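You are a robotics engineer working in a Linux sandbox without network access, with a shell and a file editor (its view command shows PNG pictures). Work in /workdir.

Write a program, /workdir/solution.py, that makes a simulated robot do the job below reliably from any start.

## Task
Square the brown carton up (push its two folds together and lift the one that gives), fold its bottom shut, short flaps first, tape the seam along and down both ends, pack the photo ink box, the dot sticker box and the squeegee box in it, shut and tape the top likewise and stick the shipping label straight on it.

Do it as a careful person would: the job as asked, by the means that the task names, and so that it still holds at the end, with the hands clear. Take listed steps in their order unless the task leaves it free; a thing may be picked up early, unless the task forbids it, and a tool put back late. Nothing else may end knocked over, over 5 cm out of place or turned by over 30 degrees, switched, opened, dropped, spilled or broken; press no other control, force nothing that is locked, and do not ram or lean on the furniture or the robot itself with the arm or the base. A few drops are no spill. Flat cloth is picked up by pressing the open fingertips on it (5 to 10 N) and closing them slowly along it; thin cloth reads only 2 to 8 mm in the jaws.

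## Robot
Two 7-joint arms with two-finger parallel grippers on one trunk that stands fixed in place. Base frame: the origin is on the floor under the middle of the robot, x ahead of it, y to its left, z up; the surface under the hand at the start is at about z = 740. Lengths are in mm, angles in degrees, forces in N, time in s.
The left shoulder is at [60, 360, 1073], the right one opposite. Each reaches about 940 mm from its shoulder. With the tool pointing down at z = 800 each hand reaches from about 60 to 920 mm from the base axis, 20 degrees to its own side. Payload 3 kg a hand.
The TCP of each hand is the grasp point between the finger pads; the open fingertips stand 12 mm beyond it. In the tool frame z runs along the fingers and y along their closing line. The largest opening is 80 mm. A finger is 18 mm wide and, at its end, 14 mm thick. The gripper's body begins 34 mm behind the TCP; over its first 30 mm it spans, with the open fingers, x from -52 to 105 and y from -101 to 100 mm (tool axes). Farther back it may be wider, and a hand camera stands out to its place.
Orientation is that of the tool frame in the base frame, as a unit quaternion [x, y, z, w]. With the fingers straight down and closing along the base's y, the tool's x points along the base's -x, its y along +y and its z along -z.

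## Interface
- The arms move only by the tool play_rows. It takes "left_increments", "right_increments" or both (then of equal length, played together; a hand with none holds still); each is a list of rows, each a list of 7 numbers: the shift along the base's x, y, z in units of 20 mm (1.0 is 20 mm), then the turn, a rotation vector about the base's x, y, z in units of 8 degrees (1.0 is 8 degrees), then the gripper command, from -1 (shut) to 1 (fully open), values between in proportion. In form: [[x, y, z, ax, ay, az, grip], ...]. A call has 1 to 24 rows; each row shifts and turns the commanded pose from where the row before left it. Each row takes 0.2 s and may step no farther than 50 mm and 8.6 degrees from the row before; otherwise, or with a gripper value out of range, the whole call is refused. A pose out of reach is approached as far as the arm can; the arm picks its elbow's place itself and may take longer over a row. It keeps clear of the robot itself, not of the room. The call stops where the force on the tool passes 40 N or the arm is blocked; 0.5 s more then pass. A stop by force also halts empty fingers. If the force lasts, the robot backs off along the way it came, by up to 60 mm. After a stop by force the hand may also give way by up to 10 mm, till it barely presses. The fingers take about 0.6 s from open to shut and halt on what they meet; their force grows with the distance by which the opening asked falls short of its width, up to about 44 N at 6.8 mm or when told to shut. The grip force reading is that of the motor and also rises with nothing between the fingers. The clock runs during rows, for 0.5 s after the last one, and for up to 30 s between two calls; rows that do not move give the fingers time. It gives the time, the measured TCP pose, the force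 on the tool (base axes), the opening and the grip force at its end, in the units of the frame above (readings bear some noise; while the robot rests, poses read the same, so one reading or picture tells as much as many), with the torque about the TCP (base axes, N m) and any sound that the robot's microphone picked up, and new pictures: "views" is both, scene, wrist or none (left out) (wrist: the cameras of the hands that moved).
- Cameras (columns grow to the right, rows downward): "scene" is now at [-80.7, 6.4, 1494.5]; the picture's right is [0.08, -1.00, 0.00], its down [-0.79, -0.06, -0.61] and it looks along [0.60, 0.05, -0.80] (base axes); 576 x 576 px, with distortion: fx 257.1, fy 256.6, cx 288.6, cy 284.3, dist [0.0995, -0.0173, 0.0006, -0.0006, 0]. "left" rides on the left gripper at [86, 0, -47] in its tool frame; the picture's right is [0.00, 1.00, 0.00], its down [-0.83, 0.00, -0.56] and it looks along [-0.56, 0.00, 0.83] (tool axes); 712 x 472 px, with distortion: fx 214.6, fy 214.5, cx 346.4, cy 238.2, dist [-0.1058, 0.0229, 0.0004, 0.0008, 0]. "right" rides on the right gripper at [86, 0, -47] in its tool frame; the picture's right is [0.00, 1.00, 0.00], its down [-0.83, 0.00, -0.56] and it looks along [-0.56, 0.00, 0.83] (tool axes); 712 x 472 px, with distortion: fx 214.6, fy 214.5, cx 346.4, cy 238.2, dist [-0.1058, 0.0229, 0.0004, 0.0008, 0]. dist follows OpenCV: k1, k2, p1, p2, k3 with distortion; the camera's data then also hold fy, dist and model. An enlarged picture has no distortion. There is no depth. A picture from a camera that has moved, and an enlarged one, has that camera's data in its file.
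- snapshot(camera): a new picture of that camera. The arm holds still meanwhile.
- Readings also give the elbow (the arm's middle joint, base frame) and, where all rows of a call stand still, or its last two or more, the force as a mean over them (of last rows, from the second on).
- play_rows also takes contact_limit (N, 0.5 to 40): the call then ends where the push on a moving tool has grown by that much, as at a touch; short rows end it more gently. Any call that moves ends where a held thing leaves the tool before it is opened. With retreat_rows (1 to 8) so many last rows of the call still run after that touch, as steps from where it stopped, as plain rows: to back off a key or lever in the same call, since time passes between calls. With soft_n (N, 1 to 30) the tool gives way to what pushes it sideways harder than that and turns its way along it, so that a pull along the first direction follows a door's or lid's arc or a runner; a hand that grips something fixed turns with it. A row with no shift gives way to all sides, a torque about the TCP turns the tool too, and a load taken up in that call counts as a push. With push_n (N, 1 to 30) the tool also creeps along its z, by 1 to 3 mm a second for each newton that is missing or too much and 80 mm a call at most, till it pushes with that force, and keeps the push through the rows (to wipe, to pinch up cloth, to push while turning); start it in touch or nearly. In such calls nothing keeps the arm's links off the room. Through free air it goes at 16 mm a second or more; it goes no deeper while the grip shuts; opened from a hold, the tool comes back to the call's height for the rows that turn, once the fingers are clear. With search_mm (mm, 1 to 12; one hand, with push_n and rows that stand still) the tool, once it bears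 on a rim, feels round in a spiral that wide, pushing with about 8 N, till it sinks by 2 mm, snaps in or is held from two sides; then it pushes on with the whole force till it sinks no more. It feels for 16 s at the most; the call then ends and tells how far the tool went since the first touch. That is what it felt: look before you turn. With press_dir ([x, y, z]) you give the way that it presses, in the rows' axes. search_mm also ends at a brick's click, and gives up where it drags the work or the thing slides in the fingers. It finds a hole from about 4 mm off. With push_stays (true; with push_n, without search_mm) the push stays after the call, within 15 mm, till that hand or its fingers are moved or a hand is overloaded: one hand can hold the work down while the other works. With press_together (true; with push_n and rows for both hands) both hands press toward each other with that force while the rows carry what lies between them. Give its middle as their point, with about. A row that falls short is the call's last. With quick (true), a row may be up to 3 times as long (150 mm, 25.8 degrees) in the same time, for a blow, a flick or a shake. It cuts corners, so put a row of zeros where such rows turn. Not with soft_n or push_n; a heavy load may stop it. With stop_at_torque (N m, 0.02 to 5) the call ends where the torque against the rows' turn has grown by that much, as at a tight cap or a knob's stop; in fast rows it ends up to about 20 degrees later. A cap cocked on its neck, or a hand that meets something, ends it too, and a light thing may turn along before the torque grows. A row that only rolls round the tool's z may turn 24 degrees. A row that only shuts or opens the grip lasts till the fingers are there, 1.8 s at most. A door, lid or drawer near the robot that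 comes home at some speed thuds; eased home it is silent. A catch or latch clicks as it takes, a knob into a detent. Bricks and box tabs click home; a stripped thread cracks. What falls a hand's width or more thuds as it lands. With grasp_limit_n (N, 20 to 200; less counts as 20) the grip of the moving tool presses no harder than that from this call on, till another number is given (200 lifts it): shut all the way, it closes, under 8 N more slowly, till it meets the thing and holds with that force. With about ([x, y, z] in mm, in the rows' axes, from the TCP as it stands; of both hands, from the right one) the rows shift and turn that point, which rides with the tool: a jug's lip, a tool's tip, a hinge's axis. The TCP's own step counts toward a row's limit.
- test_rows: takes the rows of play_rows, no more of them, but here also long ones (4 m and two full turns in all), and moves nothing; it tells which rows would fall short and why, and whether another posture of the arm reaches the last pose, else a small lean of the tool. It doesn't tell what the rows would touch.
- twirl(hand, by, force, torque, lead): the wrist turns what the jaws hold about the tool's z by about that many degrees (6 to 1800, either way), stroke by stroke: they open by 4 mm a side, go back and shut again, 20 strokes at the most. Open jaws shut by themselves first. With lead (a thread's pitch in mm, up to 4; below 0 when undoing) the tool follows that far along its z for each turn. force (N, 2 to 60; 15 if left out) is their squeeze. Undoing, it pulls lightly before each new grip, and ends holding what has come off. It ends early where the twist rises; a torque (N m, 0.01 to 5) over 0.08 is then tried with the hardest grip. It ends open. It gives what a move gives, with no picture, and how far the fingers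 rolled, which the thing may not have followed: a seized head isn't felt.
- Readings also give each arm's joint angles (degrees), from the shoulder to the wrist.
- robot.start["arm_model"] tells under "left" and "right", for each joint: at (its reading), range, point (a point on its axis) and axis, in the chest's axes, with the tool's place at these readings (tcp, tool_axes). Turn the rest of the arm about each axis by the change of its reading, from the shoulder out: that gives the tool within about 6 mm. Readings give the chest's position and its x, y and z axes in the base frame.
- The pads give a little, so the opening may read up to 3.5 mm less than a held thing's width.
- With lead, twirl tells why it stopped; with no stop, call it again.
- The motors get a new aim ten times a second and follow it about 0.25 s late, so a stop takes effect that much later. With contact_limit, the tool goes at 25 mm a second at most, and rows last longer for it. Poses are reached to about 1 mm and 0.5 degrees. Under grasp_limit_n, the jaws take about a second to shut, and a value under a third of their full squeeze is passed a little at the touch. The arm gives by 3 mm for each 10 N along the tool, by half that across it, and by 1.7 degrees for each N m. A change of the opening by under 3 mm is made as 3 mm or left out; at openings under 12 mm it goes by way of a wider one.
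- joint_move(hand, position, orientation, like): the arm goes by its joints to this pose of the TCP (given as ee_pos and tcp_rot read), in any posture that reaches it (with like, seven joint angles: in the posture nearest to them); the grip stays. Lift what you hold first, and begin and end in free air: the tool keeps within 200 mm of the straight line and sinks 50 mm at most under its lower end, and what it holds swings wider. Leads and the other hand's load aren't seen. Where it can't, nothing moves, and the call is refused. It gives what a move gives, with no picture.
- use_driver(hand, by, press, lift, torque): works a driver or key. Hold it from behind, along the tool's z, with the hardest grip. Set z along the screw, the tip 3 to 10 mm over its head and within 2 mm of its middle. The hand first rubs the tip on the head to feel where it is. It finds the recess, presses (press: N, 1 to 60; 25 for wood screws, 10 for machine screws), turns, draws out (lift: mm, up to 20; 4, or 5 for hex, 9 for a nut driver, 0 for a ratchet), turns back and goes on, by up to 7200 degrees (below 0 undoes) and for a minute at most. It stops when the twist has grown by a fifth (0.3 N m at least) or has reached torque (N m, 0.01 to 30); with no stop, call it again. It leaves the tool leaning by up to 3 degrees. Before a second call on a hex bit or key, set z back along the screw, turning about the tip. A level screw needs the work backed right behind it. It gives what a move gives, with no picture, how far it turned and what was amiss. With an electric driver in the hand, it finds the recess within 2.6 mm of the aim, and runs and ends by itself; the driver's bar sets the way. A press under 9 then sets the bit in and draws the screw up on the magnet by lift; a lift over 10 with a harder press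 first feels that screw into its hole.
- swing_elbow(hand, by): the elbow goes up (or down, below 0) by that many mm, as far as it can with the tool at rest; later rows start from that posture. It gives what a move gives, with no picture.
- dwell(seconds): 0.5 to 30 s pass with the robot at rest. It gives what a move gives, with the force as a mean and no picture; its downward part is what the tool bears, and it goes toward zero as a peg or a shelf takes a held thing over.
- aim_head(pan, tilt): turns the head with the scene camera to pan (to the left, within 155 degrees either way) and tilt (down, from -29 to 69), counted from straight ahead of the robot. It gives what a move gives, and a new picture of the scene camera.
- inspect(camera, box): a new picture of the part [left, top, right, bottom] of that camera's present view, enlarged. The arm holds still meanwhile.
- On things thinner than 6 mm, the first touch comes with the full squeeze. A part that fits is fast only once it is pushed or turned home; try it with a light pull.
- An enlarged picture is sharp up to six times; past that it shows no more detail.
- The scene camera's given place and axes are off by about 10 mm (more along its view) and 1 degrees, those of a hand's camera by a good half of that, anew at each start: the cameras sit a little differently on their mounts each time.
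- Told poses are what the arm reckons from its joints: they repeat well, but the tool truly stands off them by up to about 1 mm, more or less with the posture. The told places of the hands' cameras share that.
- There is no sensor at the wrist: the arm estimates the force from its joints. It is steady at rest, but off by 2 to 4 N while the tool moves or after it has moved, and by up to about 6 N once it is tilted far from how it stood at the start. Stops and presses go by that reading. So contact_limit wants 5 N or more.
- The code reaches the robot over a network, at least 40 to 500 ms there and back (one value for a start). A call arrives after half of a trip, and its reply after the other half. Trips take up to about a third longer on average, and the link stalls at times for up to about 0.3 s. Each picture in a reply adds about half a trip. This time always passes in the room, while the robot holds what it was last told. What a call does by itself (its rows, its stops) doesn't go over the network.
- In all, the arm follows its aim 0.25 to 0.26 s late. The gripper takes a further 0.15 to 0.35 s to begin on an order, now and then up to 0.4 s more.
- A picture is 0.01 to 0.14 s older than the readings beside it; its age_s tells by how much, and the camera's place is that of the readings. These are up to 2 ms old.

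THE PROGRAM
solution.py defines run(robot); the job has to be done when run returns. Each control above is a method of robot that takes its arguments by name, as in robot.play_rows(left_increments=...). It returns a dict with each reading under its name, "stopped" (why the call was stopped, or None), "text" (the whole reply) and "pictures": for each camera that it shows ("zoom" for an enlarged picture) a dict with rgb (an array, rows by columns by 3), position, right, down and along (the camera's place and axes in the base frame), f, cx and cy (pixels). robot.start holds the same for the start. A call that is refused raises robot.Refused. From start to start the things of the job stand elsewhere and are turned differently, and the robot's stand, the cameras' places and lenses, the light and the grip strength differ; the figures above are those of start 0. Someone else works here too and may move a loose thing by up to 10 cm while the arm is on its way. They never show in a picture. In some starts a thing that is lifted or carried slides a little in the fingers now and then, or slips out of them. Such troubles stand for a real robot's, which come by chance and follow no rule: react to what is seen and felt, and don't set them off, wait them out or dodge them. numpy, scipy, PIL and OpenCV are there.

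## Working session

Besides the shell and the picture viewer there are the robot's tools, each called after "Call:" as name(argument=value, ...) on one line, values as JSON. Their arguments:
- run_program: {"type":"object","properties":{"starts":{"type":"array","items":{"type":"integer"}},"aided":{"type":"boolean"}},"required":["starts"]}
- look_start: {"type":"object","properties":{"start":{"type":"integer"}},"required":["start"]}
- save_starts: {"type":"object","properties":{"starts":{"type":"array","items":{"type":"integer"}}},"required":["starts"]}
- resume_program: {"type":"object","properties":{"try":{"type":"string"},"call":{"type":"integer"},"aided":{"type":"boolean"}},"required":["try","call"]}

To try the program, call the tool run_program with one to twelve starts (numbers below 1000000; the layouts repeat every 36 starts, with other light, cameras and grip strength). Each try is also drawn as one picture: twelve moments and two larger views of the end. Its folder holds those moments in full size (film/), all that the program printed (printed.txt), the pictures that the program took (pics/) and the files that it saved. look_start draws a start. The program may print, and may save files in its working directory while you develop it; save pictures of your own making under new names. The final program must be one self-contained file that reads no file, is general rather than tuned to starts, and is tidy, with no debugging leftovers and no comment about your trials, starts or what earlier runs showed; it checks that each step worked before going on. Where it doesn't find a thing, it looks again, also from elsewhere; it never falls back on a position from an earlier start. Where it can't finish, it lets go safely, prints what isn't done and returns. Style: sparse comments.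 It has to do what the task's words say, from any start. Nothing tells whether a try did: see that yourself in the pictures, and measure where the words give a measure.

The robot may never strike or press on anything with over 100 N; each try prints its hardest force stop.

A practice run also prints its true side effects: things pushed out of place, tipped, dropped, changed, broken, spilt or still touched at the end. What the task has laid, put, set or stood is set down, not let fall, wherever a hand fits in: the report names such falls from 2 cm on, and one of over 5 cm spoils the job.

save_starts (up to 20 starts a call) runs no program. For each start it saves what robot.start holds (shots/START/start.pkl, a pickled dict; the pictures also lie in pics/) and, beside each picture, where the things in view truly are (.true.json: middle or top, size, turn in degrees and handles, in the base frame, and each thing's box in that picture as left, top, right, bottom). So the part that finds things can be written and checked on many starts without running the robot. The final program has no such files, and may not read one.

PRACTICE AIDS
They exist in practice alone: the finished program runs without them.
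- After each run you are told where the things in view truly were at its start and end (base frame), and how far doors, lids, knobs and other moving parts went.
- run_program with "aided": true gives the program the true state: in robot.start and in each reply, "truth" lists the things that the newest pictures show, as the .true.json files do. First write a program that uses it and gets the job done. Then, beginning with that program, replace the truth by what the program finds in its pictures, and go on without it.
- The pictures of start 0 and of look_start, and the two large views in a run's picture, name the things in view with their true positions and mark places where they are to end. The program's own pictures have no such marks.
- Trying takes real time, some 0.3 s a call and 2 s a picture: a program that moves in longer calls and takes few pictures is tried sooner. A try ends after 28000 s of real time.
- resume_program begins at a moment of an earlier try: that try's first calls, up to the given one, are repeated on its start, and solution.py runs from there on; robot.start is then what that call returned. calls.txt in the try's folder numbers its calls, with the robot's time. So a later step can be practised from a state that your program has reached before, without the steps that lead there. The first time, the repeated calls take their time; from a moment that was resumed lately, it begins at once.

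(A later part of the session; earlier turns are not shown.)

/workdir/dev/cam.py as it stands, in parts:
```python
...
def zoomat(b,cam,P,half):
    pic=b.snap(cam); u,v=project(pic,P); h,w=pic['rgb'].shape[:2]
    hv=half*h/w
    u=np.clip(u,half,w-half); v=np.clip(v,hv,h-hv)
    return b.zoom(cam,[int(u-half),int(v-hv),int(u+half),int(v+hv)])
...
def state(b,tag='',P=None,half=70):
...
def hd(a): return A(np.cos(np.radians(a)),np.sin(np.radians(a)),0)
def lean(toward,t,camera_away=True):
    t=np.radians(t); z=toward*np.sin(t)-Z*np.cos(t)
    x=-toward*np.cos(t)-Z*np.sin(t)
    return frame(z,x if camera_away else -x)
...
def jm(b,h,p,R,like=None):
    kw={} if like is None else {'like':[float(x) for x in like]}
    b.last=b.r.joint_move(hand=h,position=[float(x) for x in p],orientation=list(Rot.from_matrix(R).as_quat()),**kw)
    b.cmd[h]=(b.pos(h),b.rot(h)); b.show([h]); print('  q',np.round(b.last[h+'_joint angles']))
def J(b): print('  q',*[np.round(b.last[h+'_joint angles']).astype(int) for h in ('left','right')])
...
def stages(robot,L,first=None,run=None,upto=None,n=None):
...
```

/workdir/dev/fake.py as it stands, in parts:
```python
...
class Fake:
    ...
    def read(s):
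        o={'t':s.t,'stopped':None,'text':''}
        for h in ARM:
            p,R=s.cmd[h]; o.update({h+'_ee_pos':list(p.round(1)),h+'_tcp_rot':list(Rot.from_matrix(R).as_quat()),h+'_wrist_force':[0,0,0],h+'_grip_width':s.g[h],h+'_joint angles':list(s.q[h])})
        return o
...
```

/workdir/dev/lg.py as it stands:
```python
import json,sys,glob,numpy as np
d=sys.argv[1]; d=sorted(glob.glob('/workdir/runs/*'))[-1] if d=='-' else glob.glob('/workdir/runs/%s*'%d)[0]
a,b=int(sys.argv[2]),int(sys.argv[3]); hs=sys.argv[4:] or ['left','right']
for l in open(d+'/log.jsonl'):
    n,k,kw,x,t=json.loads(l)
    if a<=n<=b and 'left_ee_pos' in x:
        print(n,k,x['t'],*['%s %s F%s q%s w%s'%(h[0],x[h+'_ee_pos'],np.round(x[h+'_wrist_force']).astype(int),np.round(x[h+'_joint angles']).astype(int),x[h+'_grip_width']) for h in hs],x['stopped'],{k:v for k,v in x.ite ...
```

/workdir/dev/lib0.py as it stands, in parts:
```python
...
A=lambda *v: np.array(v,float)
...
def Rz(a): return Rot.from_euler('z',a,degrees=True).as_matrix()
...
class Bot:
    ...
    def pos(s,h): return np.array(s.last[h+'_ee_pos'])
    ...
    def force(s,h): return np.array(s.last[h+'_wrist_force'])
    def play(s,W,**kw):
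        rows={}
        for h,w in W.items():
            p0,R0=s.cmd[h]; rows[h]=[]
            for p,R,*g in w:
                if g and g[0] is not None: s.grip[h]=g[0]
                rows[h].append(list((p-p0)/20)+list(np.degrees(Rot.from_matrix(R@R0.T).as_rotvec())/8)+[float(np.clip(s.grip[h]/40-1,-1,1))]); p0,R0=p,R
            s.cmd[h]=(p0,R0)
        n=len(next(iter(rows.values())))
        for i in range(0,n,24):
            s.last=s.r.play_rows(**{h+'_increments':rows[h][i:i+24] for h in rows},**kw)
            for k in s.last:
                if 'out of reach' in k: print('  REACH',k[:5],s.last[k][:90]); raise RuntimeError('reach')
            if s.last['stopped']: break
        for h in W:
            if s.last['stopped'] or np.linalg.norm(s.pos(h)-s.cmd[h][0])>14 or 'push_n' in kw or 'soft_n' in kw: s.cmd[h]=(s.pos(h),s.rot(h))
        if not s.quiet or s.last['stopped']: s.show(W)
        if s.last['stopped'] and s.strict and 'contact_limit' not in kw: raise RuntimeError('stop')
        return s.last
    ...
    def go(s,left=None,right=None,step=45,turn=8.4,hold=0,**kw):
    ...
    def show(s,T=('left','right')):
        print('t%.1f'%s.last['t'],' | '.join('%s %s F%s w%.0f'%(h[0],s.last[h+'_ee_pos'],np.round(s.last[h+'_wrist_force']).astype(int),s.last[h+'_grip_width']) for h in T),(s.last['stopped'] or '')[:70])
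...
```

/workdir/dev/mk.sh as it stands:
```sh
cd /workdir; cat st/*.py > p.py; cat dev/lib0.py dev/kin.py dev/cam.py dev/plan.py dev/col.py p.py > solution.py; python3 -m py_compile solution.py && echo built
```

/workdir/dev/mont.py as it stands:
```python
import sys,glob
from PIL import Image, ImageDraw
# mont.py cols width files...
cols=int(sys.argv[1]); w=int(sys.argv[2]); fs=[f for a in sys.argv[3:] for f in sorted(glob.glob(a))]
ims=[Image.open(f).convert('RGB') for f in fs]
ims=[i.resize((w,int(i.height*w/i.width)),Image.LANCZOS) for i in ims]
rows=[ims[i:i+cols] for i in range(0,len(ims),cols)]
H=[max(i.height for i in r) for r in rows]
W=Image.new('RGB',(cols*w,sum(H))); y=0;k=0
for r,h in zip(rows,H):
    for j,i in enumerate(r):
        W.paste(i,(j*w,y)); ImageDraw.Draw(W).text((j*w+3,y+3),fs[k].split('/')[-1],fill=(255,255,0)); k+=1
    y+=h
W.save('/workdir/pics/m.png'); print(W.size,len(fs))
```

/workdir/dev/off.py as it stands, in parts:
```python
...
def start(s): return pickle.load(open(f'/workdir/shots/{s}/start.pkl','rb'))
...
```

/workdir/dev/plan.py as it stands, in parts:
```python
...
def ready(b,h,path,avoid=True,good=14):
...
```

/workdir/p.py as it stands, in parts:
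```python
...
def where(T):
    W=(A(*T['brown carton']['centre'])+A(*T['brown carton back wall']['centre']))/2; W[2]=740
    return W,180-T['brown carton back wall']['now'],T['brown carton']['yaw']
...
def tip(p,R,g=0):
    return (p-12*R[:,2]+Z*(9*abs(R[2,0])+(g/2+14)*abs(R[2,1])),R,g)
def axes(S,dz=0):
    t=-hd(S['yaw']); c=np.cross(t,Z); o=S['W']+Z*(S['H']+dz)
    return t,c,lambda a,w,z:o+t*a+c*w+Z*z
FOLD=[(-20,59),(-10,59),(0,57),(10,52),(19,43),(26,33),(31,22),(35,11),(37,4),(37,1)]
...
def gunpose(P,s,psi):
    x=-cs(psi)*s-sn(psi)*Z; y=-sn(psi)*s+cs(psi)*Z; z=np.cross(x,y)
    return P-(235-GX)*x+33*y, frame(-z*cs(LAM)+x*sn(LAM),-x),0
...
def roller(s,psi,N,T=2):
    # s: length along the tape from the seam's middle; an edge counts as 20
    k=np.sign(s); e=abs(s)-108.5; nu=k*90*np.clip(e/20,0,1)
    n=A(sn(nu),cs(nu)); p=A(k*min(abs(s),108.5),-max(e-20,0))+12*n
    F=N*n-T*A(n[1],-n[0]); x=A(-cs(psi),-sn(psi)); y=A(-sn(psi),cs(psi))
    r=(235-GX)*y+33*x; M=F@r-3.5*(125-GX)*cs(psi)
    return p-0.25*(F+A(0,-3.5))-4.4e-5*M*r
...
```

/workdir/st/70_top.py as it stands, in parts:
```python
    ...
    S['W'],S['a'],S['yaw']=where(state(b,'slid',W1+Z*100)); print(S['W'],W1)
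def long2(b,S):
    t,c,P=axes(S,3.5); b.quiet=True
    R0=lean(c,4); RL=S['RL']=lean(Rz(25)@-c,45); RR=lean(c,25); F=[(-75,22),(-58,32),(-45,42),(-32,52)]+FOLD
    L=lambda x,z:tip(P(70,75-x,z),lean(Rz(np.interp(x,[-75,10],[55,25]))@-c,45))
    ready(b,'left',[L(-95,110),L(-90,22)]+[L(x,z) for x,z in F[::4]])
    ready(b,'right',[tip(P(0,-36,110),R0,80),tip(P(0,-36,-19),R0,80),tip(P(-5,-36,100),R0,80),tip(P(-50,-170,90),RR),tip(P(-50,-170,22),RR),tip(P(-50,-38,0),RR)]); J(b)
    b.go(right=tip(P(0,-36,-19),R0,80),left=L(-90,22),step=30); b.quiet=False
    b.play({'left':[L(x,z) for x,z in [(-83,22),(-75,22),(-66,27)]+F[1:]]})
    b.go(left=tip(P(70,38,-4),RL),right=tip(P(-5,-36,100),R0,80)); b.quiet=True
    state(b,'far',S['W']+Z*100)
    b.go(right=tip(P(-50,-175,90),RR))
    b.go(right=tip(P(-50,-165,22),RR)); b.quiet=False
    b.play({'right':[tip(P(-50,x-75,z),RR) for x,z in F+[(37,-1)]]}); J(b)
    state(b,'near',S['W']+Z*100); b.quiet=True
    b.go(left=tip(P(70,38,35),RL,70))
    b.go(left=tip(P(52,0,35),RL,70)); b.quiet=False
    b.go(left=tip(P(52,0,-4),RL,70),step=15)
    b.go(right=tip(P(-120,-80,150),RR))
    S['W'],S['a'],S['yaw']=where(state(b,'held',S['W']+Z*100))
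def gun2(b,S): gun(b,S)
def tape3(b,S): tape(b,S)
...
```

```bash
cd /workdir; cat runs/047_start1/printed.txt | head -30; python3 dev/lg.py - 222 240 right | cut -c1-260; grep -n "108\|rip" runs/039_start1/printed.txt | head -20; python3 dev/mont.py 2 700 "runs/047_start1/pics/*zoom*.png"
```

```text
   (-176, 108, 4.5, 0) [-112.2  -42.9] [ 2. -3. -4.] [-0.61, -0.76, -0.42] 22.1 [-2.  3. 10.]
   (-128.5, 108, 4.5) [-110.7    5.9] [-1. -0. -4.] [-0.11, -0.13, -0.12] 21.8 [-2.  3. 10.]
   (-40, 80, 11) [-36.2  10.1] [ 1. -0. -5.] [0.12, -0.16, 0.08] 21.8 [-1.  2.  9.]
  q [-127  -74  139   45   84   88 -116] [ -98   58   93  140 -124   15 -128]
   (108.5, 76, 10) [113.4  10. ] [ 0. -0. -4.] [0.22, -0.2, 0.12] 21.8 [-2.  6. 10.]
top [637.0, -238.0, 792.0] -60.0 90 kbf90 ktf40 kw92 fbf90 ftf90 lbf90 ltf90 lw88 rtf90
== tape3 call 231 real 130
  REACH right row 4 (row 4: the arm would meet the other arm; short by 23.0 mm and 6.0 degrees)
ABORT reach ["b.play({'right':[g(*k) for k in K]}); print('  ',K[-1],b.force('right').round(),b.last['ri"]
  q [-128  -74  140   45   84   89 -116] [ -84   53  113  157 -130   49 -105]
abort [638.0, -237.0, 792.0] -60.0 89 kbf90 ktf40 kw92 fbf90 ftf87 lbf90 ltf90 lw88 rtf89
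223 play_rows 459.2 r [685.9, -476.3, 980.5] F[-1  1 -5] q[ -95   85   81  123  -61   21 -194] w21.8 None {}
224 play_rows 460.4 r [675.0, -457.8, 985.6] F[ 2 -3 -4] q[ -95   82   80  126  -63   18 -191] w22.1 None {}
225 play_rows 462.5 r [672.9, -454.7, 1035.1] F[-1  0 -4] q[ -96   81   86  127  -59   22 -189] w21.8 None {}
226 play_rows 466.2 r [588.7, -307.5, 1061.1] F[ 1  0 -5] q[ -98   58   93  140 -124   15 -128] w21.8 None {}
227 play_rows 467.6 r [588.7, -307.3, 1061.5] F[ 1  0 -2] q[ -98   58   93  140 -124   15 -128] w21.8 None {}
228 play_rows 469.5 r [588.6, -307.4, 1061.4] F[ 1  0 -1] q[ -98   58   93  140 -124   15 -128] w21.8 None {}
229 play_rows 471.5 r [588.5, -307.2, 1061.4] F[ 1 -1 -3] q[ -98   58   93  140 -124   15 -128] w21.8 None {}
230 play_rows 475.9 r [506.1, -165.6, 1060.4] F[ 0  0 -4] q[ -90   59  107  154 -130   38 -109] w21.8 None {}
232 play_rows 478.0 r [479.7, -122.4, 1056.0] F[ -3 -18  -3] q[ -84   53  113  157 -130   49 -105] w24.1 None {'right hand out of reach, approached as far as the arm can': 'row 4 (row 4: the arm would meet the other arm; short by 23.0 mm and 6.0 degrees)', 'th
12:  SOUND rip
13:   (-176, 108, 4.5, 0) [-112.2  -42.9] [ 3. -3. -5.] [-0.45, -0.65, -0.25] 22.1 [-1.  0. 11.]
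14:  SOUND rip
15:   (-128.5, 108, 4.5) [-110.7    5.9] [ 1.  0. -5.] [-0.19, -0.16, -0.21] 22.1 [-2.  1. 11.]
16:  SOUND rip
19:  SOUND rip, rip, rip
20:   (108.5, 76, 10) [113.4  10. ] [ 2.  0. -4.] [0.22, -0.1, 0.18] 21.8 [-3.  7. 15.]
25:  SOUND rip
27:  SOUND rip
29:  SOUND rip
(1400, 700) 2
```

View /workdir/pics/m.png

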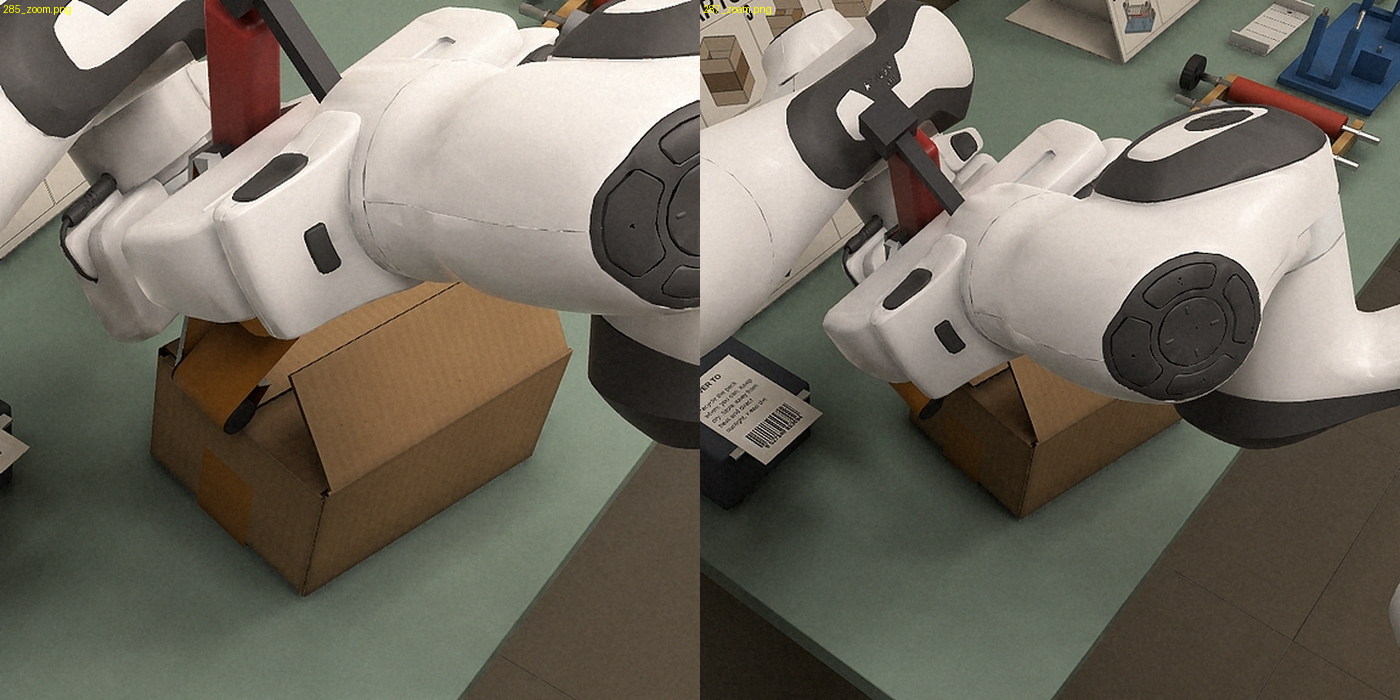

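```bash
cd /workdir; python3 - <<'EOF'
s=open('dev/lib0.py').read()
s=s.replace("if s.last['stopped'] or np.linalg.norm(s.pos(h)-s.cmd[h][0])>14 or 'push_n'","if s.last['stopped'] or 'push_n'")
open('dev/lib0.py','w').write(s)
s=open('st/70_top.py').read()
a=s.index('def long2'); e=s.index('def gun2')
s=s[:a]+'''def long2(b,S):
    t,c,P=axes(S,3.5); b.quiet=True
    R0=lean(c,10); RL=S['RL']=lean(Rz(25)@-c,45); RR=lean(c,25); F=[(-75,22),(-58,32),(-45,42),(-32,52)]+FOLD
    L=lambda x,z:tip(P(70,75-x,z),lean(Rz(np.interp(x,[-75,10],[55,25]))@-c,45))
    b.go(left=L(-95,130)); jm(b,'left',*L(-95,130)[:2],[4,60,52,55,2,67,-70])
    b.go(right=tip(P(-60,-44,140),R0,80)); jm(b,'right',*tip(P(0,-44,110),R0,80)[:2],[-26,-15,32,138,12,51,-32])
    b.go(right=tip(P(0,-44,-19),R0,80),left=L(-90,22),step=30); b.quiet=False
    b.play({'left':[L(x,z) for x,z in [(-83,22),(-75,22),(-66,27)]+F[1:]]}); b.show()
    S['W'],S['a'],S['yaw']=where(state(b,'far',S['W']+Z*100)); t,c,P=axes(S,3.5)
    b.go(left=tip(P(70,38,-4),RL),right=tip(P(-5,-44,100),R0,80)); b.quiet=True
    b.go(right=tip(P(-50,-175,90),RR))
    b.go(right=tip(P(-50,-165,22),RR)); b.quiet=False
    b.play({'right':[tip(P(-50,x-75,z),RR) for x,z in F+[(37,-1)]]}); J(b)
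    S['W'],S['a'],S['yaw']=where(state(b,'near',S['W']+Z*100)); t,c,P=axes(S,3.5); b.quiet=True
    b.go(left=tip(P(70,38,35),RL,70))
    b.go(left=tip(P(52,0,35),RL,70)); b.quiet=False
    b.go(left=tip(P(52,0,-4),RL,70),step=15)
    b.go(right=tip(P(-120,-80,150),RR))
    S['W'],S['a'],S['yaw']=where(state(b,'held',S['W']+Z*100))
'''+s[e:]
open('st/70_top.py','w').write(s)
EOF
cat > st/99_run.py <<'EOF'
def run(robot):
    stages(robot,[slide,long2,gun2,tape3,tape4,park2],first='slide',run='045_start1')
EOF
sh dev/mk.sh
```

```text
built
```

Call:
resume_program(try="045_start1", call=196, aided=true)

```text
start 1: the program crashed; ended at 405 s after 3 calls; force stops 0; side effects: none; picture: runs/048_start1/film.png
truly, at the start (base frame, mm): brown carton middle [562.0, -244.0, 742.0], turned -45.0 degrees; photo ink box middle [346.0, -192.0, 761.0], turned -134.0 degrees; brown carton inside top [531.0, -275.0, 818.0], turned -45.0 degrees; dot sticker box middle [436.0, -50.0, 759.0], turned -100.0 degrees; squeegee box middle [716.0, -85.0, 752.0], turned 94.0 degrees; shipping label middle [548.0, 11.0, 815.0], turned -45.0 degrees; label feeder middle [566.0, 29.0, 777.0], turned -45.0 degrees; brown carton back bottom flap middle [605.0, -413.0, 751.0], turned to 0.0 degrees (shut 90.0, open 0.0); brown carton front bottom flap middle [499.0, -307.0, 742.0], turned to 0.0 degrees (shut 90.0, open 0.0); brown carton left bottom flap middle [481.0, -283.0, 748.0], turned to 0.0 degrees (shut 90.0, open 0.0); brown carton left top flap middle [601.0, -163.0, 748.0], turned to 0.0 degrees (shut 90.0, open 0.0); brown carton back wall middle [668.0, -350.0, 751.0], turned to 178.0 degrees (shut 90.0, open 0.0); brown carton front top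 flap middle [625.0, -181.0, 742.0], turned to 0.0 degrees (shut 90.0, open 0.0); light switch rocker middle [872.0, 165.0, 1193.0], turned to 7.0 degrees (shut -7.0, open 7.0); brown carton left wall middle [541.0, -223.0, 748.0], turned to 2.0 degrees (shut 90.0, open 0.0); carton leaflet middle [915.0, -40.0, 873.0], turned -45.0 degrees
truly, at the end (base frame, mm): brown carton middle [652.0, -240.0, 792.0], turned -66.0 degrees; photo ink box middle [556.0, -219.0, 768.0], turned 25.0 degrees; dot sticker box middle [583.0, -275.0, 787.0], turned -156.0 degrees; squeegee box middle [583.0, -275.0, 756.0], turned -156.0 degrees; shipping label middle [548.0, 11.0, 815.0], turned -45.0 degrees; brown carton right top flap middle [612.0, -340.0, 855.0], turned to 66.2 degrees (shut 90.0, open 0.0); brown carton front top flap middle [683.0, -226.0, 861.0], turned to -62.5 degrees (shut 90.0, open 0.0); brown carton right wall middle [627.0, -371.0, 792.0], turned to 88.1 degrees (shut 90.0, open 0.0); brown carton left top flap middle [554.0, -208.0, 854.0], turned to 67.0 degrees (shut 90.0, open 0.0); brown carton back top flap middle [483.0, -322.0, 861.0], turned to -61.5 degrees (shut 90.0, open 0.0); brown carton right bottom flap middle [610.0, -337.0, 745.0], turned to 89.7 degrees (shut 90.0, open 0.0); brown carton back wall middle [514.0, -308.0, 792.0], turned to 91.9 degrees (shut 90.0, open 0.0); brown carton left wall middle [539.0, -177.0, 792.0], turned to 88.1 degrees (shut 90.0, open 0.0); brown carton back bottom flap middle [549.0, -292.0, 742.0], turned to 90.0 degrees (shut 90.0, open 0.0); carton leaflet middle [915.0, -40.0, 873.0], turned -45.0 degrees; brown carton front bottom flap middle [617.0, -256.0, 742.0], turned to 90.1 degrees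 (shut 90.0, open 0.0)
truly, parts that move: brown carton back bottom flap turns from 90 (shut) to 0 (open) degrees: 0 at the start, 0 to 90 on the way, 90 at the end; brown carton front bottom flap turns from 90 (shut) to 0 (open) degrees: 0 at the start, 0 to 90.1 on the way, 90.1 at the end; brown carton left bottom flap turns from 90 (shut) to 0 (open) degrees: 0 at the start, 0 to 89.7 on the way, 89.7 at the end; brown carton left top flap turns from 90 (shut) to 0 (open) degrees: 0 at the start, 0 to 67 on the way, 67 at the end; brown carton back wall turns from 90 (shut) to 0 (open) degrees: 178 at the start, 91.9 to 178 on the way, 91.9 at the end; brown carton front top flap turns from 90 (shut) to 0 (open) degrees: 0 at the start, -62.5 to 0 on the way, -62.5 at the end; light switch rocker turns from -7 (shut) to 7 (open) degrees: 7 at the start, 7 to 7 on the way, 7 at the end; brown carton left wall turns from 90 (shut) to 0 (open) degrees: 2 at the start, 2 to 88.1 on the way, 88.1 at the end
Traceback (most recent call last):
  File "solution.py", line 610, in run
    stages(robot,[slide,long2,gun2,tape3,tape4,park2],first='slide',run='045_start1')
    ~~~~~~^^^^^^^^^^^^^^^^^^^^^^^^^^^^^^^^^^^^^^^^^^^^^^^^^^^^^^^^^^^^^^^^^^^^^^^^^^^
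  File "solution.py", line 179, in stages
    if f(b,S) is False: break
       ~^^^^^
  File "solution.py", line 574, in long2
    b.go(left=L(-95,130)); jm(b,'left',*L(-95,130)[:2],[4,60,52,55,2,67,-70])
                           ~~^^^^^^^^^^^^^^^^^^^^^^^^^^^^^^^^^^^^^^^^^^^^^^^^
  File "solution.py", line 154, in jm
    b.last=b.r.joint_move(hand=h,position=[float(x) for x in p],orientation=list(Rot.from_matrix(R).as_quat()),**kw)
           ~~~~~~~~~~~~~~^^^^^^^^^^^^^^^^^^^^^^^^^^^^^^^^^^^^^^^^^^^^^^^^^^^^^^^^^^^^^^^^^^^^^^^^^^^^^^^^^^^^^^^^^^^
  File "solution.py", line 162, in g
    x=f(**kw); s.n+=1
Refused: it found no way there; nothing moved
```

```bash
cd /workdir; python3 - <<'EOF'
s=open('st/70_top.py').read()
s=s.replace("b.go(left=L(-95,130)); jm(b,'left',*L(-95,130)[:2],[4,60,52,55,2,67,-70])","ready(b,'left',[L(-95,110),L(-90,22)]+[L(x,z) for x,z in F[::4]]); J(b); b.last=b.r.swing_elbow(hand='left',by=150); J(b); print(b.last['left_elbow'])")
s=s.replace("b.go(right=tip(P(-60,-44,140),R0,80)); jm(b,'right',*tip(P(0,-44,110),R0,80)[:2],[-26,-15,32,138,12,51,-32])","b.go(right=tip(P(-60,-44,140),R0,80)); b.last=b.r.swing_elbow(hand='right',by=150); J(b); b.go(right=tip(P(0,-44,110),R0,80))")
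open('st/70_top.py','w').write(s)
EOF
sh dev/mk.sh
```

```text
built
```

Call:
resume_program(try="045_start1", call=196, aided=true)

```text
start 1: the program ran to its end; ended at 482 s after 38 calls; force stops 0; side effects: order front top is still touched; order gun is still touched; picture: runs/049_start1/film.png
truly, at the start (base frame, mm): brown carton middle [562.0, -244.0, 742.0], turned -45.0 degrees; photo ink box middle [346.0, -192.0, 761.0], turned -134.0 degrees; brown carton inside top [531.0, -275.0, 818.0], turned -45.0 degrees; dot sticker box middle [436.0, -50.0, 759.0], turned -100.0 degrees; squeegee box middle [716.0, -85.0, 752.0], turned 94.0 degrees; shipping label middle [548.0, 11.0, 815.0], turned -45.0 degrees; label feeder middle [566.0, 29.0, 777.0], turned -45.0 degrees; brown carton back bottom flap middle [605.0, -413.0, 751.0], turned to 0.0 degrees (shut 90.0, open 0.0); brown carton front bottom flap middle [499.0, -307.0, 742.0], turned to 0.0 degrees (shut 90.0, open 0.0); brown carton left bottom flap middle [481.0, -283.0, 748.0], turned to 0.0 degrees (shut 90.0, open 0.0); brown carton left top flap middle [601.0, -163.0, 748.0], turned to 0.0 degrees (shut 90.0, open 0.0); brown carton back wall middle [668.0, -350.0, 751.0], turned to 178.0 degrees (shut 90.0, open 0.0); brown carton front top flap middle [625.0, -181.0, 742.0], turned to 0.0 degrees (shut 90.0, open 0.0); light switch rocker middle [872.0, 165.0, 1193.0], turned to 7.0 degrees (shut -7.0, open 7.0); brown carton left wall middle [541.0, -223.0, 748.0], turned to 2.0 degrees (shut 90.0, open 0.0); carton leaflet middle [915.0, -40.0, 873.0], turned -45.0 degrees
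truly, at the end (base frame, mm): brown carton middle [649.0, -233.0, 792.0], turned -62.0 degrees; dot sticker box middle [582.0, -272.0, 787.0], turned -152.0 degrees; squeegee box middle [582.0, -272.0, 756.0], turned -152.0 degrees; shipping label middle [548.0, 11.0, 815.0], turned -45.0 degrees; brown carton front top flap middle [616.0, -250.0, 844.0], turned to 89.6 degrees (shut 90.0, open 0.0); brown carton left top flap middle [551.0, -209.0, 840.0], turned to 89.7 degrees (shut 90.0, open 0.0); red tape gun middle [516.0, -141.0, 1001.0], turned -37.0 degrees; brown carton left wall middle [532.0, -177.0, 793.0], turned to 88.1 degrees (shut 90.0, open 0.0); brown carton back top flap middle [539.0, -296.0, 873.0], turned to 43.0 degrees (shut 90.0, open 0.0); brown carton front bottom flap middle [614.0, -251.0, 742.0], turned to 90.0 degrees (shut 90.0, open 0.0); brown carton right top flap middle [614.0, -332.0, 840.0], turned to 89.7 degrees (shut 90.0, open 0.0); brown carton back wall middle [515.0, -309.0, 794.0], turned to 91.9 degrees (shut 90.0, open 0.0); brown carton right bottom flap middle [613.0, -332.0, 746.0], turned to 89.7 degrees (shut 90.0, open 0.0); brown carton right wall middle [632.0, -365.0, 793.0], turned to 88.1 degrees (shut 90.0, open 0.0); label feeder middle [566.0, 29.0, 777.0], turned -45.0 degrees; carton leaflet middle [915.0, -40.0, 873.0], turned -45.0 degrees
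truly, parts that move: brown carton back bottom flap turns from 90 (shut) to 0 (open) degrees: 0 at the start, 0 to 90 on the way, 90 at the end; brown carton front bottom flap turns from 90 (shut) to 0 (open) degrees: 0 at the start, 0 to 90.1 on the way, 90 at the end; brown carton left bottom flap turns from 90 (shut) to 0 (open) degrees: 0 at the start, 0 to 89.7 on the way, 89.7 at the end; brown carton left top flap turns from 90 (shut) to 0 (open) degrees: 0 at the start, 0 to 107.3 on the way, 89.7 at the end; brown carton back wall turns from 90 (shut) to 0 (open) degrees: 178 at the start, 91.9 to 178 on the way, 91.9 at the end; brown carton front top flap turns from 90 (shut) to 0 (open) degrees: 0 at the start, -62.5 to 90.2 on the way, 89.6 at the end; light switch rocker turns from -7 (shut) to 7 (open) degrees: 7 at the start, 7 to 7 on the way, 7 at the end; brown carton left wall turns from 90 (shut) to 0 (open) degrees: 2 at the start, 2 to 88.1 on the way, 88.1 at the end
  ready left direct 24 True
  q [-125  -61  132   61   89   78 -101] [-54  46  49  89   3  84  56]
  q [-134  -55  151   62   73   70 -100] [-54  46  49  89   3  84  56]
[297.0, 171.8, 1196.0]
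  q [-134  -55  151   62   73   70 -100] [-133    8  134  140   -3   37  -21]
t419.0 l [593.0, -190.3, 864.3] F[-2  1  8] w0 
t419.0 l [593.0, -190.3, 864.3] F[-2  1  8] w0 | r [539.1, -293.4, 840.0] F[-2  0  6] w80 
far [650.0, -238.0, 792.0] -64.0 90 kbf90 ktf-63 kw92 fbf90 ftf82 lbf90 ltf107 lw88 rbf90 rtf106 rw88
t422.1 l [592.1, -189.8, 859.4] F[ 4 -1  7] w0 | r [542.2, -297.4, 958.3] F[0 0 0] w80 
t429.9 r [566.9, -336.8, 862.0] F[6 2 9] w0 
  q [-122  -66  140   61   82   86 -122] [-42  18  37 149 -18  -6 -15]
near [651.0, -235.0, 792.0] -63.0 90 kbf90 ktf84 kw92 fbf90 ftf90 lbf90 ltf90 lw88 rbf90 rtf90 rw88
t435.0 l [565.1, -220.5, 859.6] F[ 2 -2  8] w70 
t437.9 r [562.0, -416.2, 1008.6] F[0 0 0] w0 
held [647.0, -234.0, 792.0] -62.0 90 kbf90 ktf90 kw92 fbf90 ftf90 lbf90 ltf90 lw88 rbf90 rtf90 rw88
== long2 call 215 real 64
[-128, -13]
  ready right direct -30 False
   jm 1 of 2 [-56.  65.  62.  69. -29.  58. -59.]
t442.8 r [823.8, -567.8, 969.1] F[0 0 1] w0 
  q [-56.  63.  60.  69. -27.  57. -60.]
t450.4 r [849.4, -535.7, 768.8] F[2 0 0] w22 
  q [-120  -66  142   62   82   84 -121] [-62  55  63  69 -22  67 -62]
  q [-120  -66  142   62   82   84 -121] [ -89    8   74  122 -131    7  -55]
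  ready right direct 1 False
  q [-120  -66  142   62   82   84 -121] [ -69   47   54   95 -143  -31  -84]
== gun2 call 223 real 115
   (-176, 108, 4.5, 0) [-112.2  -42.9] [ 1. -2. -3.] [-0.38, -0.3, -0.09] 22.1 [ 2. -1.  8.]
   (-128.5, 108, 4.5) [-110.7    5.9] [ 1. -1. -4.] [-0.17, 0.03, -0.01] 22.1 [ 1. -1.  8.]
   (-40, 80, 11) [-36.2  10.1] [ 1. -2. -3.] [-0.37, -0.38, -0.26] 21.8 [ 1. -1.  8.]
  q [-130  -76  141   41   83   88 -114] [ -96   41   94  135 -140    6  -97]
   (108.5, 76, 10) [113.4  10. ] [-1. -0. -4.] [0.22, -0.33, -0.13] 21.8 [-3.  3. 11.]
top [648.0, -233.0, 792.0] -62.0 90 kbf90 ktf43 kw92 fbf90 ftf90 lbf90 ltf90 lw88 rbf90 rtf90
== tape3 call 232 real 156
  REACH right row 4 (row 4: the arm would meet the other arm; short by 22.0 mm and 5.0 degrees)
ABORT reach ["b.play({'right':[g(*k) for k in K]}); print('  ',K[-1],b.force('right').round(),b.last['ri"]
  q [-131  -76  141   40   83   88 -114] [ -93   32  122  152 -128   37  -90]
abort [649.0, -233.0, 792.0] -62.0 89 kbf90 ktf43 kw92 fbf90 ftf90 lbf90 ltf90 lw88 rbf90 rtf90
```

```bash
cd /workdir; cat runs/039_start1/printed.txt | cut -c1-170 | sed -n 10,60p; for r in 030 031 032 033 034 035 036 038 040; do echo == $r; grep -c rip runs/${r}_*/printed.txt; grep -n "SOUND" runs/${r}_*/printed.txt | tr '\n' ' '; done; grep -h -o '"the microphone[^]]*' runs/039_start1/log.jsonl | head -3; python3 - <<'EOF'
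import json
for l in open('/workdir/runs/039_start1/log.jsonl'):
    n,k,kw,x,t=json.loads(l)
    if 'snap' in t or any('snap' in str(v) for v in x.values()): print(n,t[-900:], {k:v for k,v in x.items() if 'snap' in str(v)})
EOF
```

```text
  q [  8  60  52  78   3  51 -88] [ -96   82   94  122  -56   32 -194]
== gun call 68 real 31
  SOUND rip
   (-176, 108, 4.5, 0) [-112.2  -42.9] [ 3. -3. -5.] [-0.45, -0.65, -0.25] 22.1 [-1.  0. 11.]
  SOUND rip
   (-128.5, 108, 4.5) [-110.7    5.9] [ 1.  0. -5.] [-0.19, -0.16, -0.21] 22.1 [-2.  1. 11.]
  SOUND rip
   (-40, 80, 11) [-36.2  10.1] [ 1. -1.  4.] [0.02, -0.21, 0.0] 21.8 [-1.  0. 11.]
  q [  8  63  50  69   2  58 -90] [-107   55  103  144  -91   10 -156]
  SOUND rip, rip, rip
   (108.5, 76, 10) [113.4  10. ] [ 2.  0. -4.] [0.22, -0.1, 0.18] 21.8 [-3.  7. 15.]
top [493.0, -325.0, 866.0] -56.0 90 kbf90 ktf4 kw92 fbf90 lbf90 ltf-1 lw88 rbf90 rw88
== tape call 77 real 53
   (135, 13, 60) [ 1.  0. -3.] [0.17, 0.08, 0.01] 21.8
   (128, -3, 34) [ 0.  1. -3.] [0.16, 0.14, -0.19] 21.8
  SOUND rip
   (114.5, -3, 34) [-3.  5. -2.] [0.55, 0.51, -0.07] 22.4
  SOUND rip
   (160, 34, 7) [113. -25.] [-2.  3. -4.] [0.64, 0.29, 0.3] 22.4 [-1.  5. 15.]
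  SOUND rip
   (190, 34, 7) [113. -55.] [-2.  4. -2.] [0.39, 0.54, 0.19] 22.8 [-1.  4. 15.]
  q [  8  63  50  69   2  58 -90] [ -88   22  137  161 -126   60  -98]
wall [494.0, -326.0, 866.0] -56.0 90 kbf90 ktf4 kw92 fbf90 lbf90 ltf-1 lw88 rbf90 rw88
   (119, -58, 46) [-1.  1. -3.] [0.01, 0.09, -0.32] 22.8
   (121, -58, 56) [-2.  4. -1.] [0.12, 0.14, -0.42] 22.8
   (123, -58, 64) [-6.  8.  3.] [0.45, 0.51, -0.43] 22.8
  q [  8  64  50  68   2  58 -90] [ -99   44  124  159 -131   35 -100]
  SOUND snap
taped [491.0, -319.0, 866.0] -54.0 90 kbf90 ktf1 kw92 fbf90 lbf90 ltf-1 lw88 rbf90
== tape2 call 91 real 78
  q [-13  45  62  98   7  54 -90] [-65  62  74  67 -34  70 -57]
t185.4 r [850.7, -538.6, 771.7] F[ 1  2 -2] w22 
t187.2 r [850.8, -538.6, 771.9] F[0 2 1] w60 
{'name': 'red tape gun', 'centre': [877.0, -482.0, 769.0], 'size': [307.0, 125.0, 58.0], 'yaw': 50.0, 'tilt': 0, 'foot_top_z': [740.0, 798.0], 'handles': [[831.0, -565.0,
== park call 98 real 94
== 030
0
== 031
3
26:  SOUND rip, rip 31:  SOUND rip 33:  SOUND rip == 032
7
4:  SOUND rip 6:  SOUND rip 11:  SOUND rip 16:  SOUND rip, rip 25:  SOUND rip, rip 30:  SOUND rip, rip 41:  SOUND rip 51:  SOUND snap == 033
0
16:  SOUND snap == 034
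1
1:  SOUND rip, rip 10:  SOUND snap == 035
0
== 036
3
1:  SOUND rip 2:  SOUND rip, rip, rip 4:  SOUND rip, rip, rip 6:  SOUND snap == 038
0
== 040
0
12:  SOUND snap 88  {'heard': 'snap'}
```

```bash
cd /workdir; cat > st/80_test.py <<'EOF'
def test(b,S):
    t,c,P=axes(S,4); b.quiet=True; RL=S['RL']
    g=lambda a,z,psi:gunpose(P(a,0,z),t,psi)
    def run(*K):
        W=[]
        for k0,k1 in zip(K,K[1:]):
            n=int(max(abs(k1[0]-k0[0])/(3.5 if 108<abs(k0[0]+k1[0])/2<129 else 9),abs(k1[1]-k0[1])/5))+1
            for i in range(n):
                k=A(*k0)+(A(*k1)-k0)*(i+1)/n; W.append(g(*roller(*k),k[1]))
        b.play({'right':W}); print('  ',K[-1],roller(*K[-1]).round(1),b.force('right').round(),b.last['right_torque'],b.last['right_grip_width'],b.force('left').round())
    b.go(left=(b.cmd['left'][0]-Z*5,),step=3)
    b.go(right=g(-135,-44,108)); print(b.force('right').round(),b.last['right_torque'])
    run((-173,108,-6,0),(-172,108,0,0),(-171,108,3,0))
    run((-171,108,3,0),(-170,108,5,0))
    run((-170,108,5,0),(-169,108,7,0)); state(b,'w',P(-60,0,0),50)
    run((-169,108,7),(-128.5,108,7))
    run((-128.5,108,7),(-118,92,6),(-108.5,80,9),(-70,80,11))
    run((-70,80,11),(-30,80,16)); state(b,'top',P(-60,0,0),50)
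    b.go(right=g(-60,100,80)); state(b,'top',P(-60,0,0),50)
EOF
cat > st/99_run.py <<'EOF'
def run(robot):
    stages(robot,[gun2,test],first='gun2',run='049_start1')
EOF
sh dev/mk.sh
```

```text
built
```

Call:
resume_program(try="049_start1", call=223, aided=true)

```text
start 1: the program ran to its end; ended at 478 s after 12 calls; force stops 0; side effects: order back top is still touched; order front top is still touched; order gun is still touched; picture: runs/050_start1/film.png
truly, at the start (base frame, mm): brown carton middle [562.0, -244.0, 742.0], turned -45.0 degrees; photo ink box middle [346.0, -192.0, 761.0], turned -134.0 degrees; brown carton inside top [531.0, -275.0, 818.0], turned -45.0 degrees; dot sticker box middle [436.0, -50.0, 759.0], turned -100.0 degrees; squeegee box middle [716.0, -85.0, 752.0], turned 94.0 degrees; shipping label middle [548.0, 11.0, 815.0], turned -45.0 degrees; label feeder middle [566.0, 29.0, 777.0], turned -45.0 degrees; brown carton back bottom flap middle [605.0, -413.0, 751.0], turned to 0.0 degrees (shut 90.0, open 0.0); brown carton front bottom flap middle [499.0, -307.0, 742.0], turned to 0.0 degrees (shut 90.0, open 0.0); brown carton left bottom flap middle [481.0, -283.0, 748.0], turned to 0.0 degrees (shut 90.0, open 0.0); brown carton left top flap middle [601.0, -163.0, 748.0], turned to 0.0 degrees (shut 90.0, open 0.0); brown carton back wall middle [668.0, -350.0, 751.0], turned to 178.0 degrees (shut 90.0, open 0.0); brown carton front top flap middle [625.0, -181.0, 742.0], turned to 0.0 degrees (shut 90.0, open 0.0); light switch rocker middle [872.0, 165.0, 1193.0], turned to 7.0 degrees (shut -7.0, open 7.0); brown carton left wall middle [541.0, -223.0, 748.0], turned to 2.0 degrees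 (shut 90.0, open 0.0); carton leaflet middle [915.0, -40.0, 873.0], turned -45.0 degrees
truly, at the end (base frame, mm): brown carton middle [647.0, -234.0, 792.0], turned -62.0 degrees; dot sticker box middle [581.0, -273.0, 786.0], turned -152.0 degrees; squeegee box middle [581.0, -274.0, 755.0], turned -152.0 degrees; shipping label middle [548.0, 11.0, 815.0], turned -45.0 degrees; brown carton left top flap middle [549.0, -211.0, 839.0], turned to 90.0 degrees (shut 90.0, open 0.0); brown carton front top flap middle [614.0, -252.0, 843.0], turned to 90.3 degrees (shut 90.0, open 0.0); brown carton back top flap middle [548.0, -293.0, 843.0], turned to 90.3 degrees (shut 90.0, open 0.0); brown carton left wall middle [530.0, -178.0, 792.0], turned to 88.1 degrees (shut 90.0, open 0.0); red tape gun middle [630.0, -342.0, 1092.0], turned -19.0 degrees; brown carton back wall middle [514.0, -311.0, 792.0], turned to 91.9 degrees (shut 90.0, open 0.0); brown carton right top flap middle [612.0, -333.0, 839.0], turned to 90.0 degrees (shut 90.0, open 0.0); brown carton front bottom flap middle [614.0, -252.0, 742.0], turned to 90.0 degrees (shut 90.0, open 0.0); brown carton right bottom flap middle [612.0, -333.0, 745.0], turned to 89.7 degrees (shut 90.0, open 0.0); brown carton right wall middle [631.0, -367.0, 792.0], turned to 88.1 degrees (shut 90.0, open 0.0); label feeder middle [566.0, 29.0, 777.0], turned -45.0 degrees; carton leaflet middle [915.0, -40.0, 873.0], turned -45.0 degrees
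truly, parts that move: brown carton back bottom flap turns from 90 (shut) to 0 (open) degrees: 0 at the start, 0 to 90 on the way, 90 at the end; brown carton front bottom flap turns from 90 (shut) to 0 (open) degrees: 0 at the start, 0 to 90.1 on the way, 90 at the end; brown carton left bottom flap turns from 90 (shut) to 0 (open) degrees: 0 at the start, 0 to 89.7 on the way, 89.7 at the end; brown carton left top flap turns from 90 (shut) to 0 (open) degrees: 0 at the start, 0 to 107.3 on the way, 90 at the end; brown carton back wall turns from 90 (shut) to 0 (open) degrees: 178 at the start, 91.9 to 178 on the way, 91.9 at the end; brown carton front top flap turns from 90 (shut) to 0 (open) degrees: 0 at the start, -62.5 to 90.3 on the way, 90.3 at the end; light switch rocker turns from -7 (shut) to 7 (open) degrees: 7 at the start, 7 to 7 on the way, 7 at the end; brown carton left wall turns from 90 (shut) to 0 (open) degrees: 2 at the start, 2 to 88.1 on the way, 88.1 at the end
[-1.  0. -3.] [-0.17, 0.02, 0.11]
   (-171, 108, 3, 0) [-114.7  -39. ] [ 2. -1. -4.] [-0.38, -0.39, -0.04] 21.8 [-1.  1. 17.]
   (-170, 108, 5, 0) [-111.3  -36.5] [ 2. -3. -5.] [-0.65, -0.59, -0.11] 22.1 [-1.  1. 17.]
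   (-169, 108, 7, 0) [-108.   -34.1] [ 4. -4. -4.] [-0.79, -0.42, -0.18] 22.1 [-1.  1. 18.]
w [647.0, -234.0, 792.0] -62.0 90 kbf90 ktf90 kw92 fbf90 ftf90 lbf90 ltf90 lw88 rbf90 rtf90
   (-128.5, 108, 7) [-106.5    7.7] [ 1. -0. -3.] [-0.17, -0.19, -0.31] 21.8 [-0.  0. 16.]
   (-70, 80, 11) [-66.2  10.1] [-0. -1.  3.] [0.06, -0.07, 0.11] 21.8 [-0.  1. 17.]
   (-30, 80, 16) [-26.1   8.8] [ 2. -4.  5.] [-0.78, -0.88, -0.56] 22.4 [-2.  3. 18.]
top [647.0, -234.0, 792.0] -62.0 90 kbf90 ktf90 kw92 fbf90 ftf90 lbf90 ltf90 lw88 rbf90 rtf90
top [647.0, -234.0, 792.0] -62.0 90 kbf90 ktf90 kw92 fbf90 ftf90 lbf90 ltf90 lw88 rbf90 rtf90
== test call 235 real 149
```

```bash
cd /workdir; python3 dev/mont.py 3 600 "runs/050_start1/pics/*zoom*.png"
```

```text
(1800, 600) 3
```

View /workdir/pics/m.png

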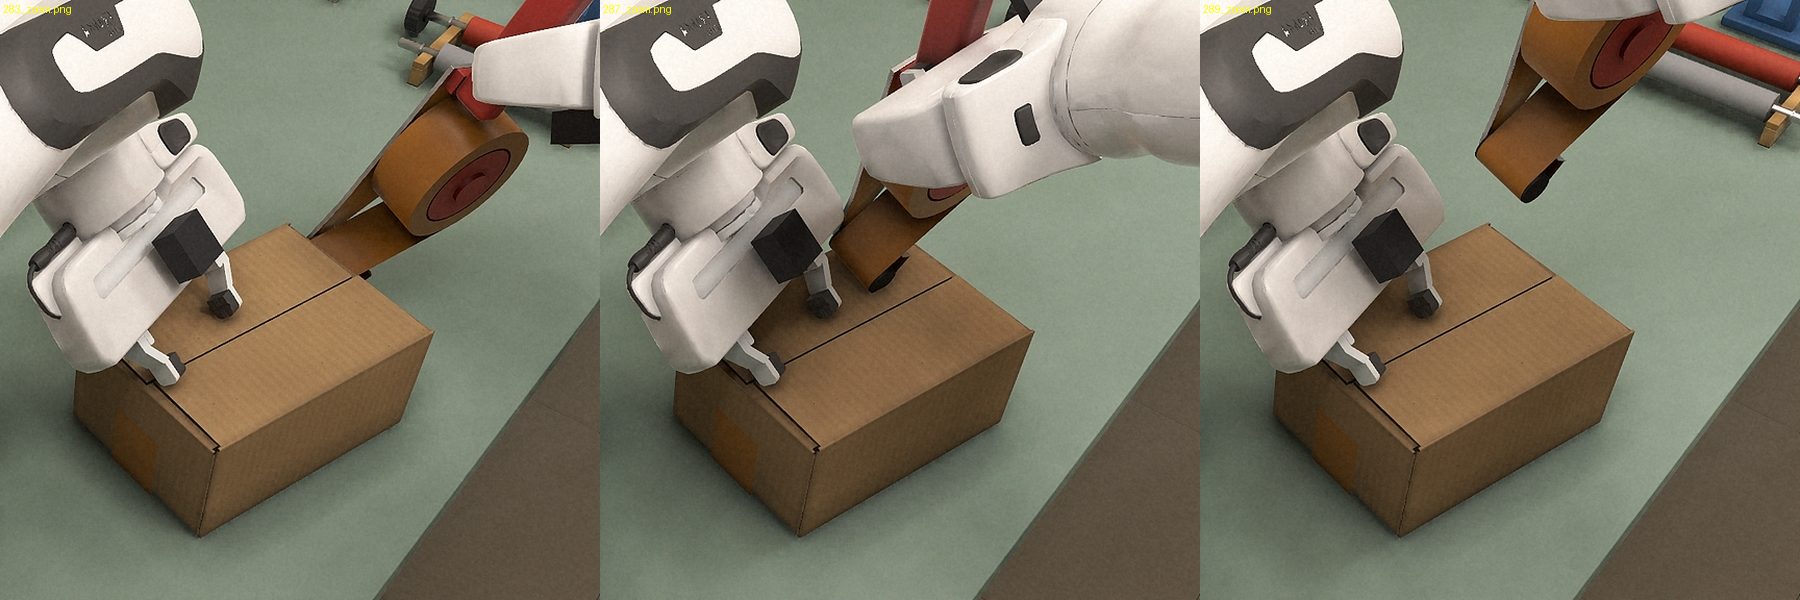

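```bash
cd /workdir; cat > st/80_test.py <<'EOF'
def test(b,S):
    G=S['O']+A(622,-399,29); x=hd(50); y=hd(140); head=G+x*225-y*15
    b.quiet=True
    b.go(right=(b.pos('right')+Z*100,))
    for p,R in ((head+y*130+Z*30+x*-60,lean(-y,50,False)),(head-x*60+Z*120,lean(x,20,False))):
        ready(b,'right',[(p+Z*100,R,80),(p,R)],avoid=False); b.go(right=(p,R,80)); zoomat(b,'right',head,90); b.go(right=(p+Z*100,R))
    state(b,'',head,16)
EOF
cat > st/99_run.py <<'EOF'
def run(robot):
    import sys
    if robot.start['t']<200: stages(robot,[long,test],first='long',run='037_start1')
    else: stages(robot,[long2,test],first='long2',run='049_start1')
EOF
sh dev/mk.sh; ls runs/038_start1/pics runs/039_start1/pics | head -80
```

```text
built
runs/038_start1/pics:
082_zoom.json
082_zoom.png

runs/039_start1/pics:
083_zoom.json
083_zoom.png
105_zoom.json
105_zoom.png
112_zoom.json
112_zoom.png
121_zoom.json
121_zoom.png
129_scene.json
129_scene.png
```

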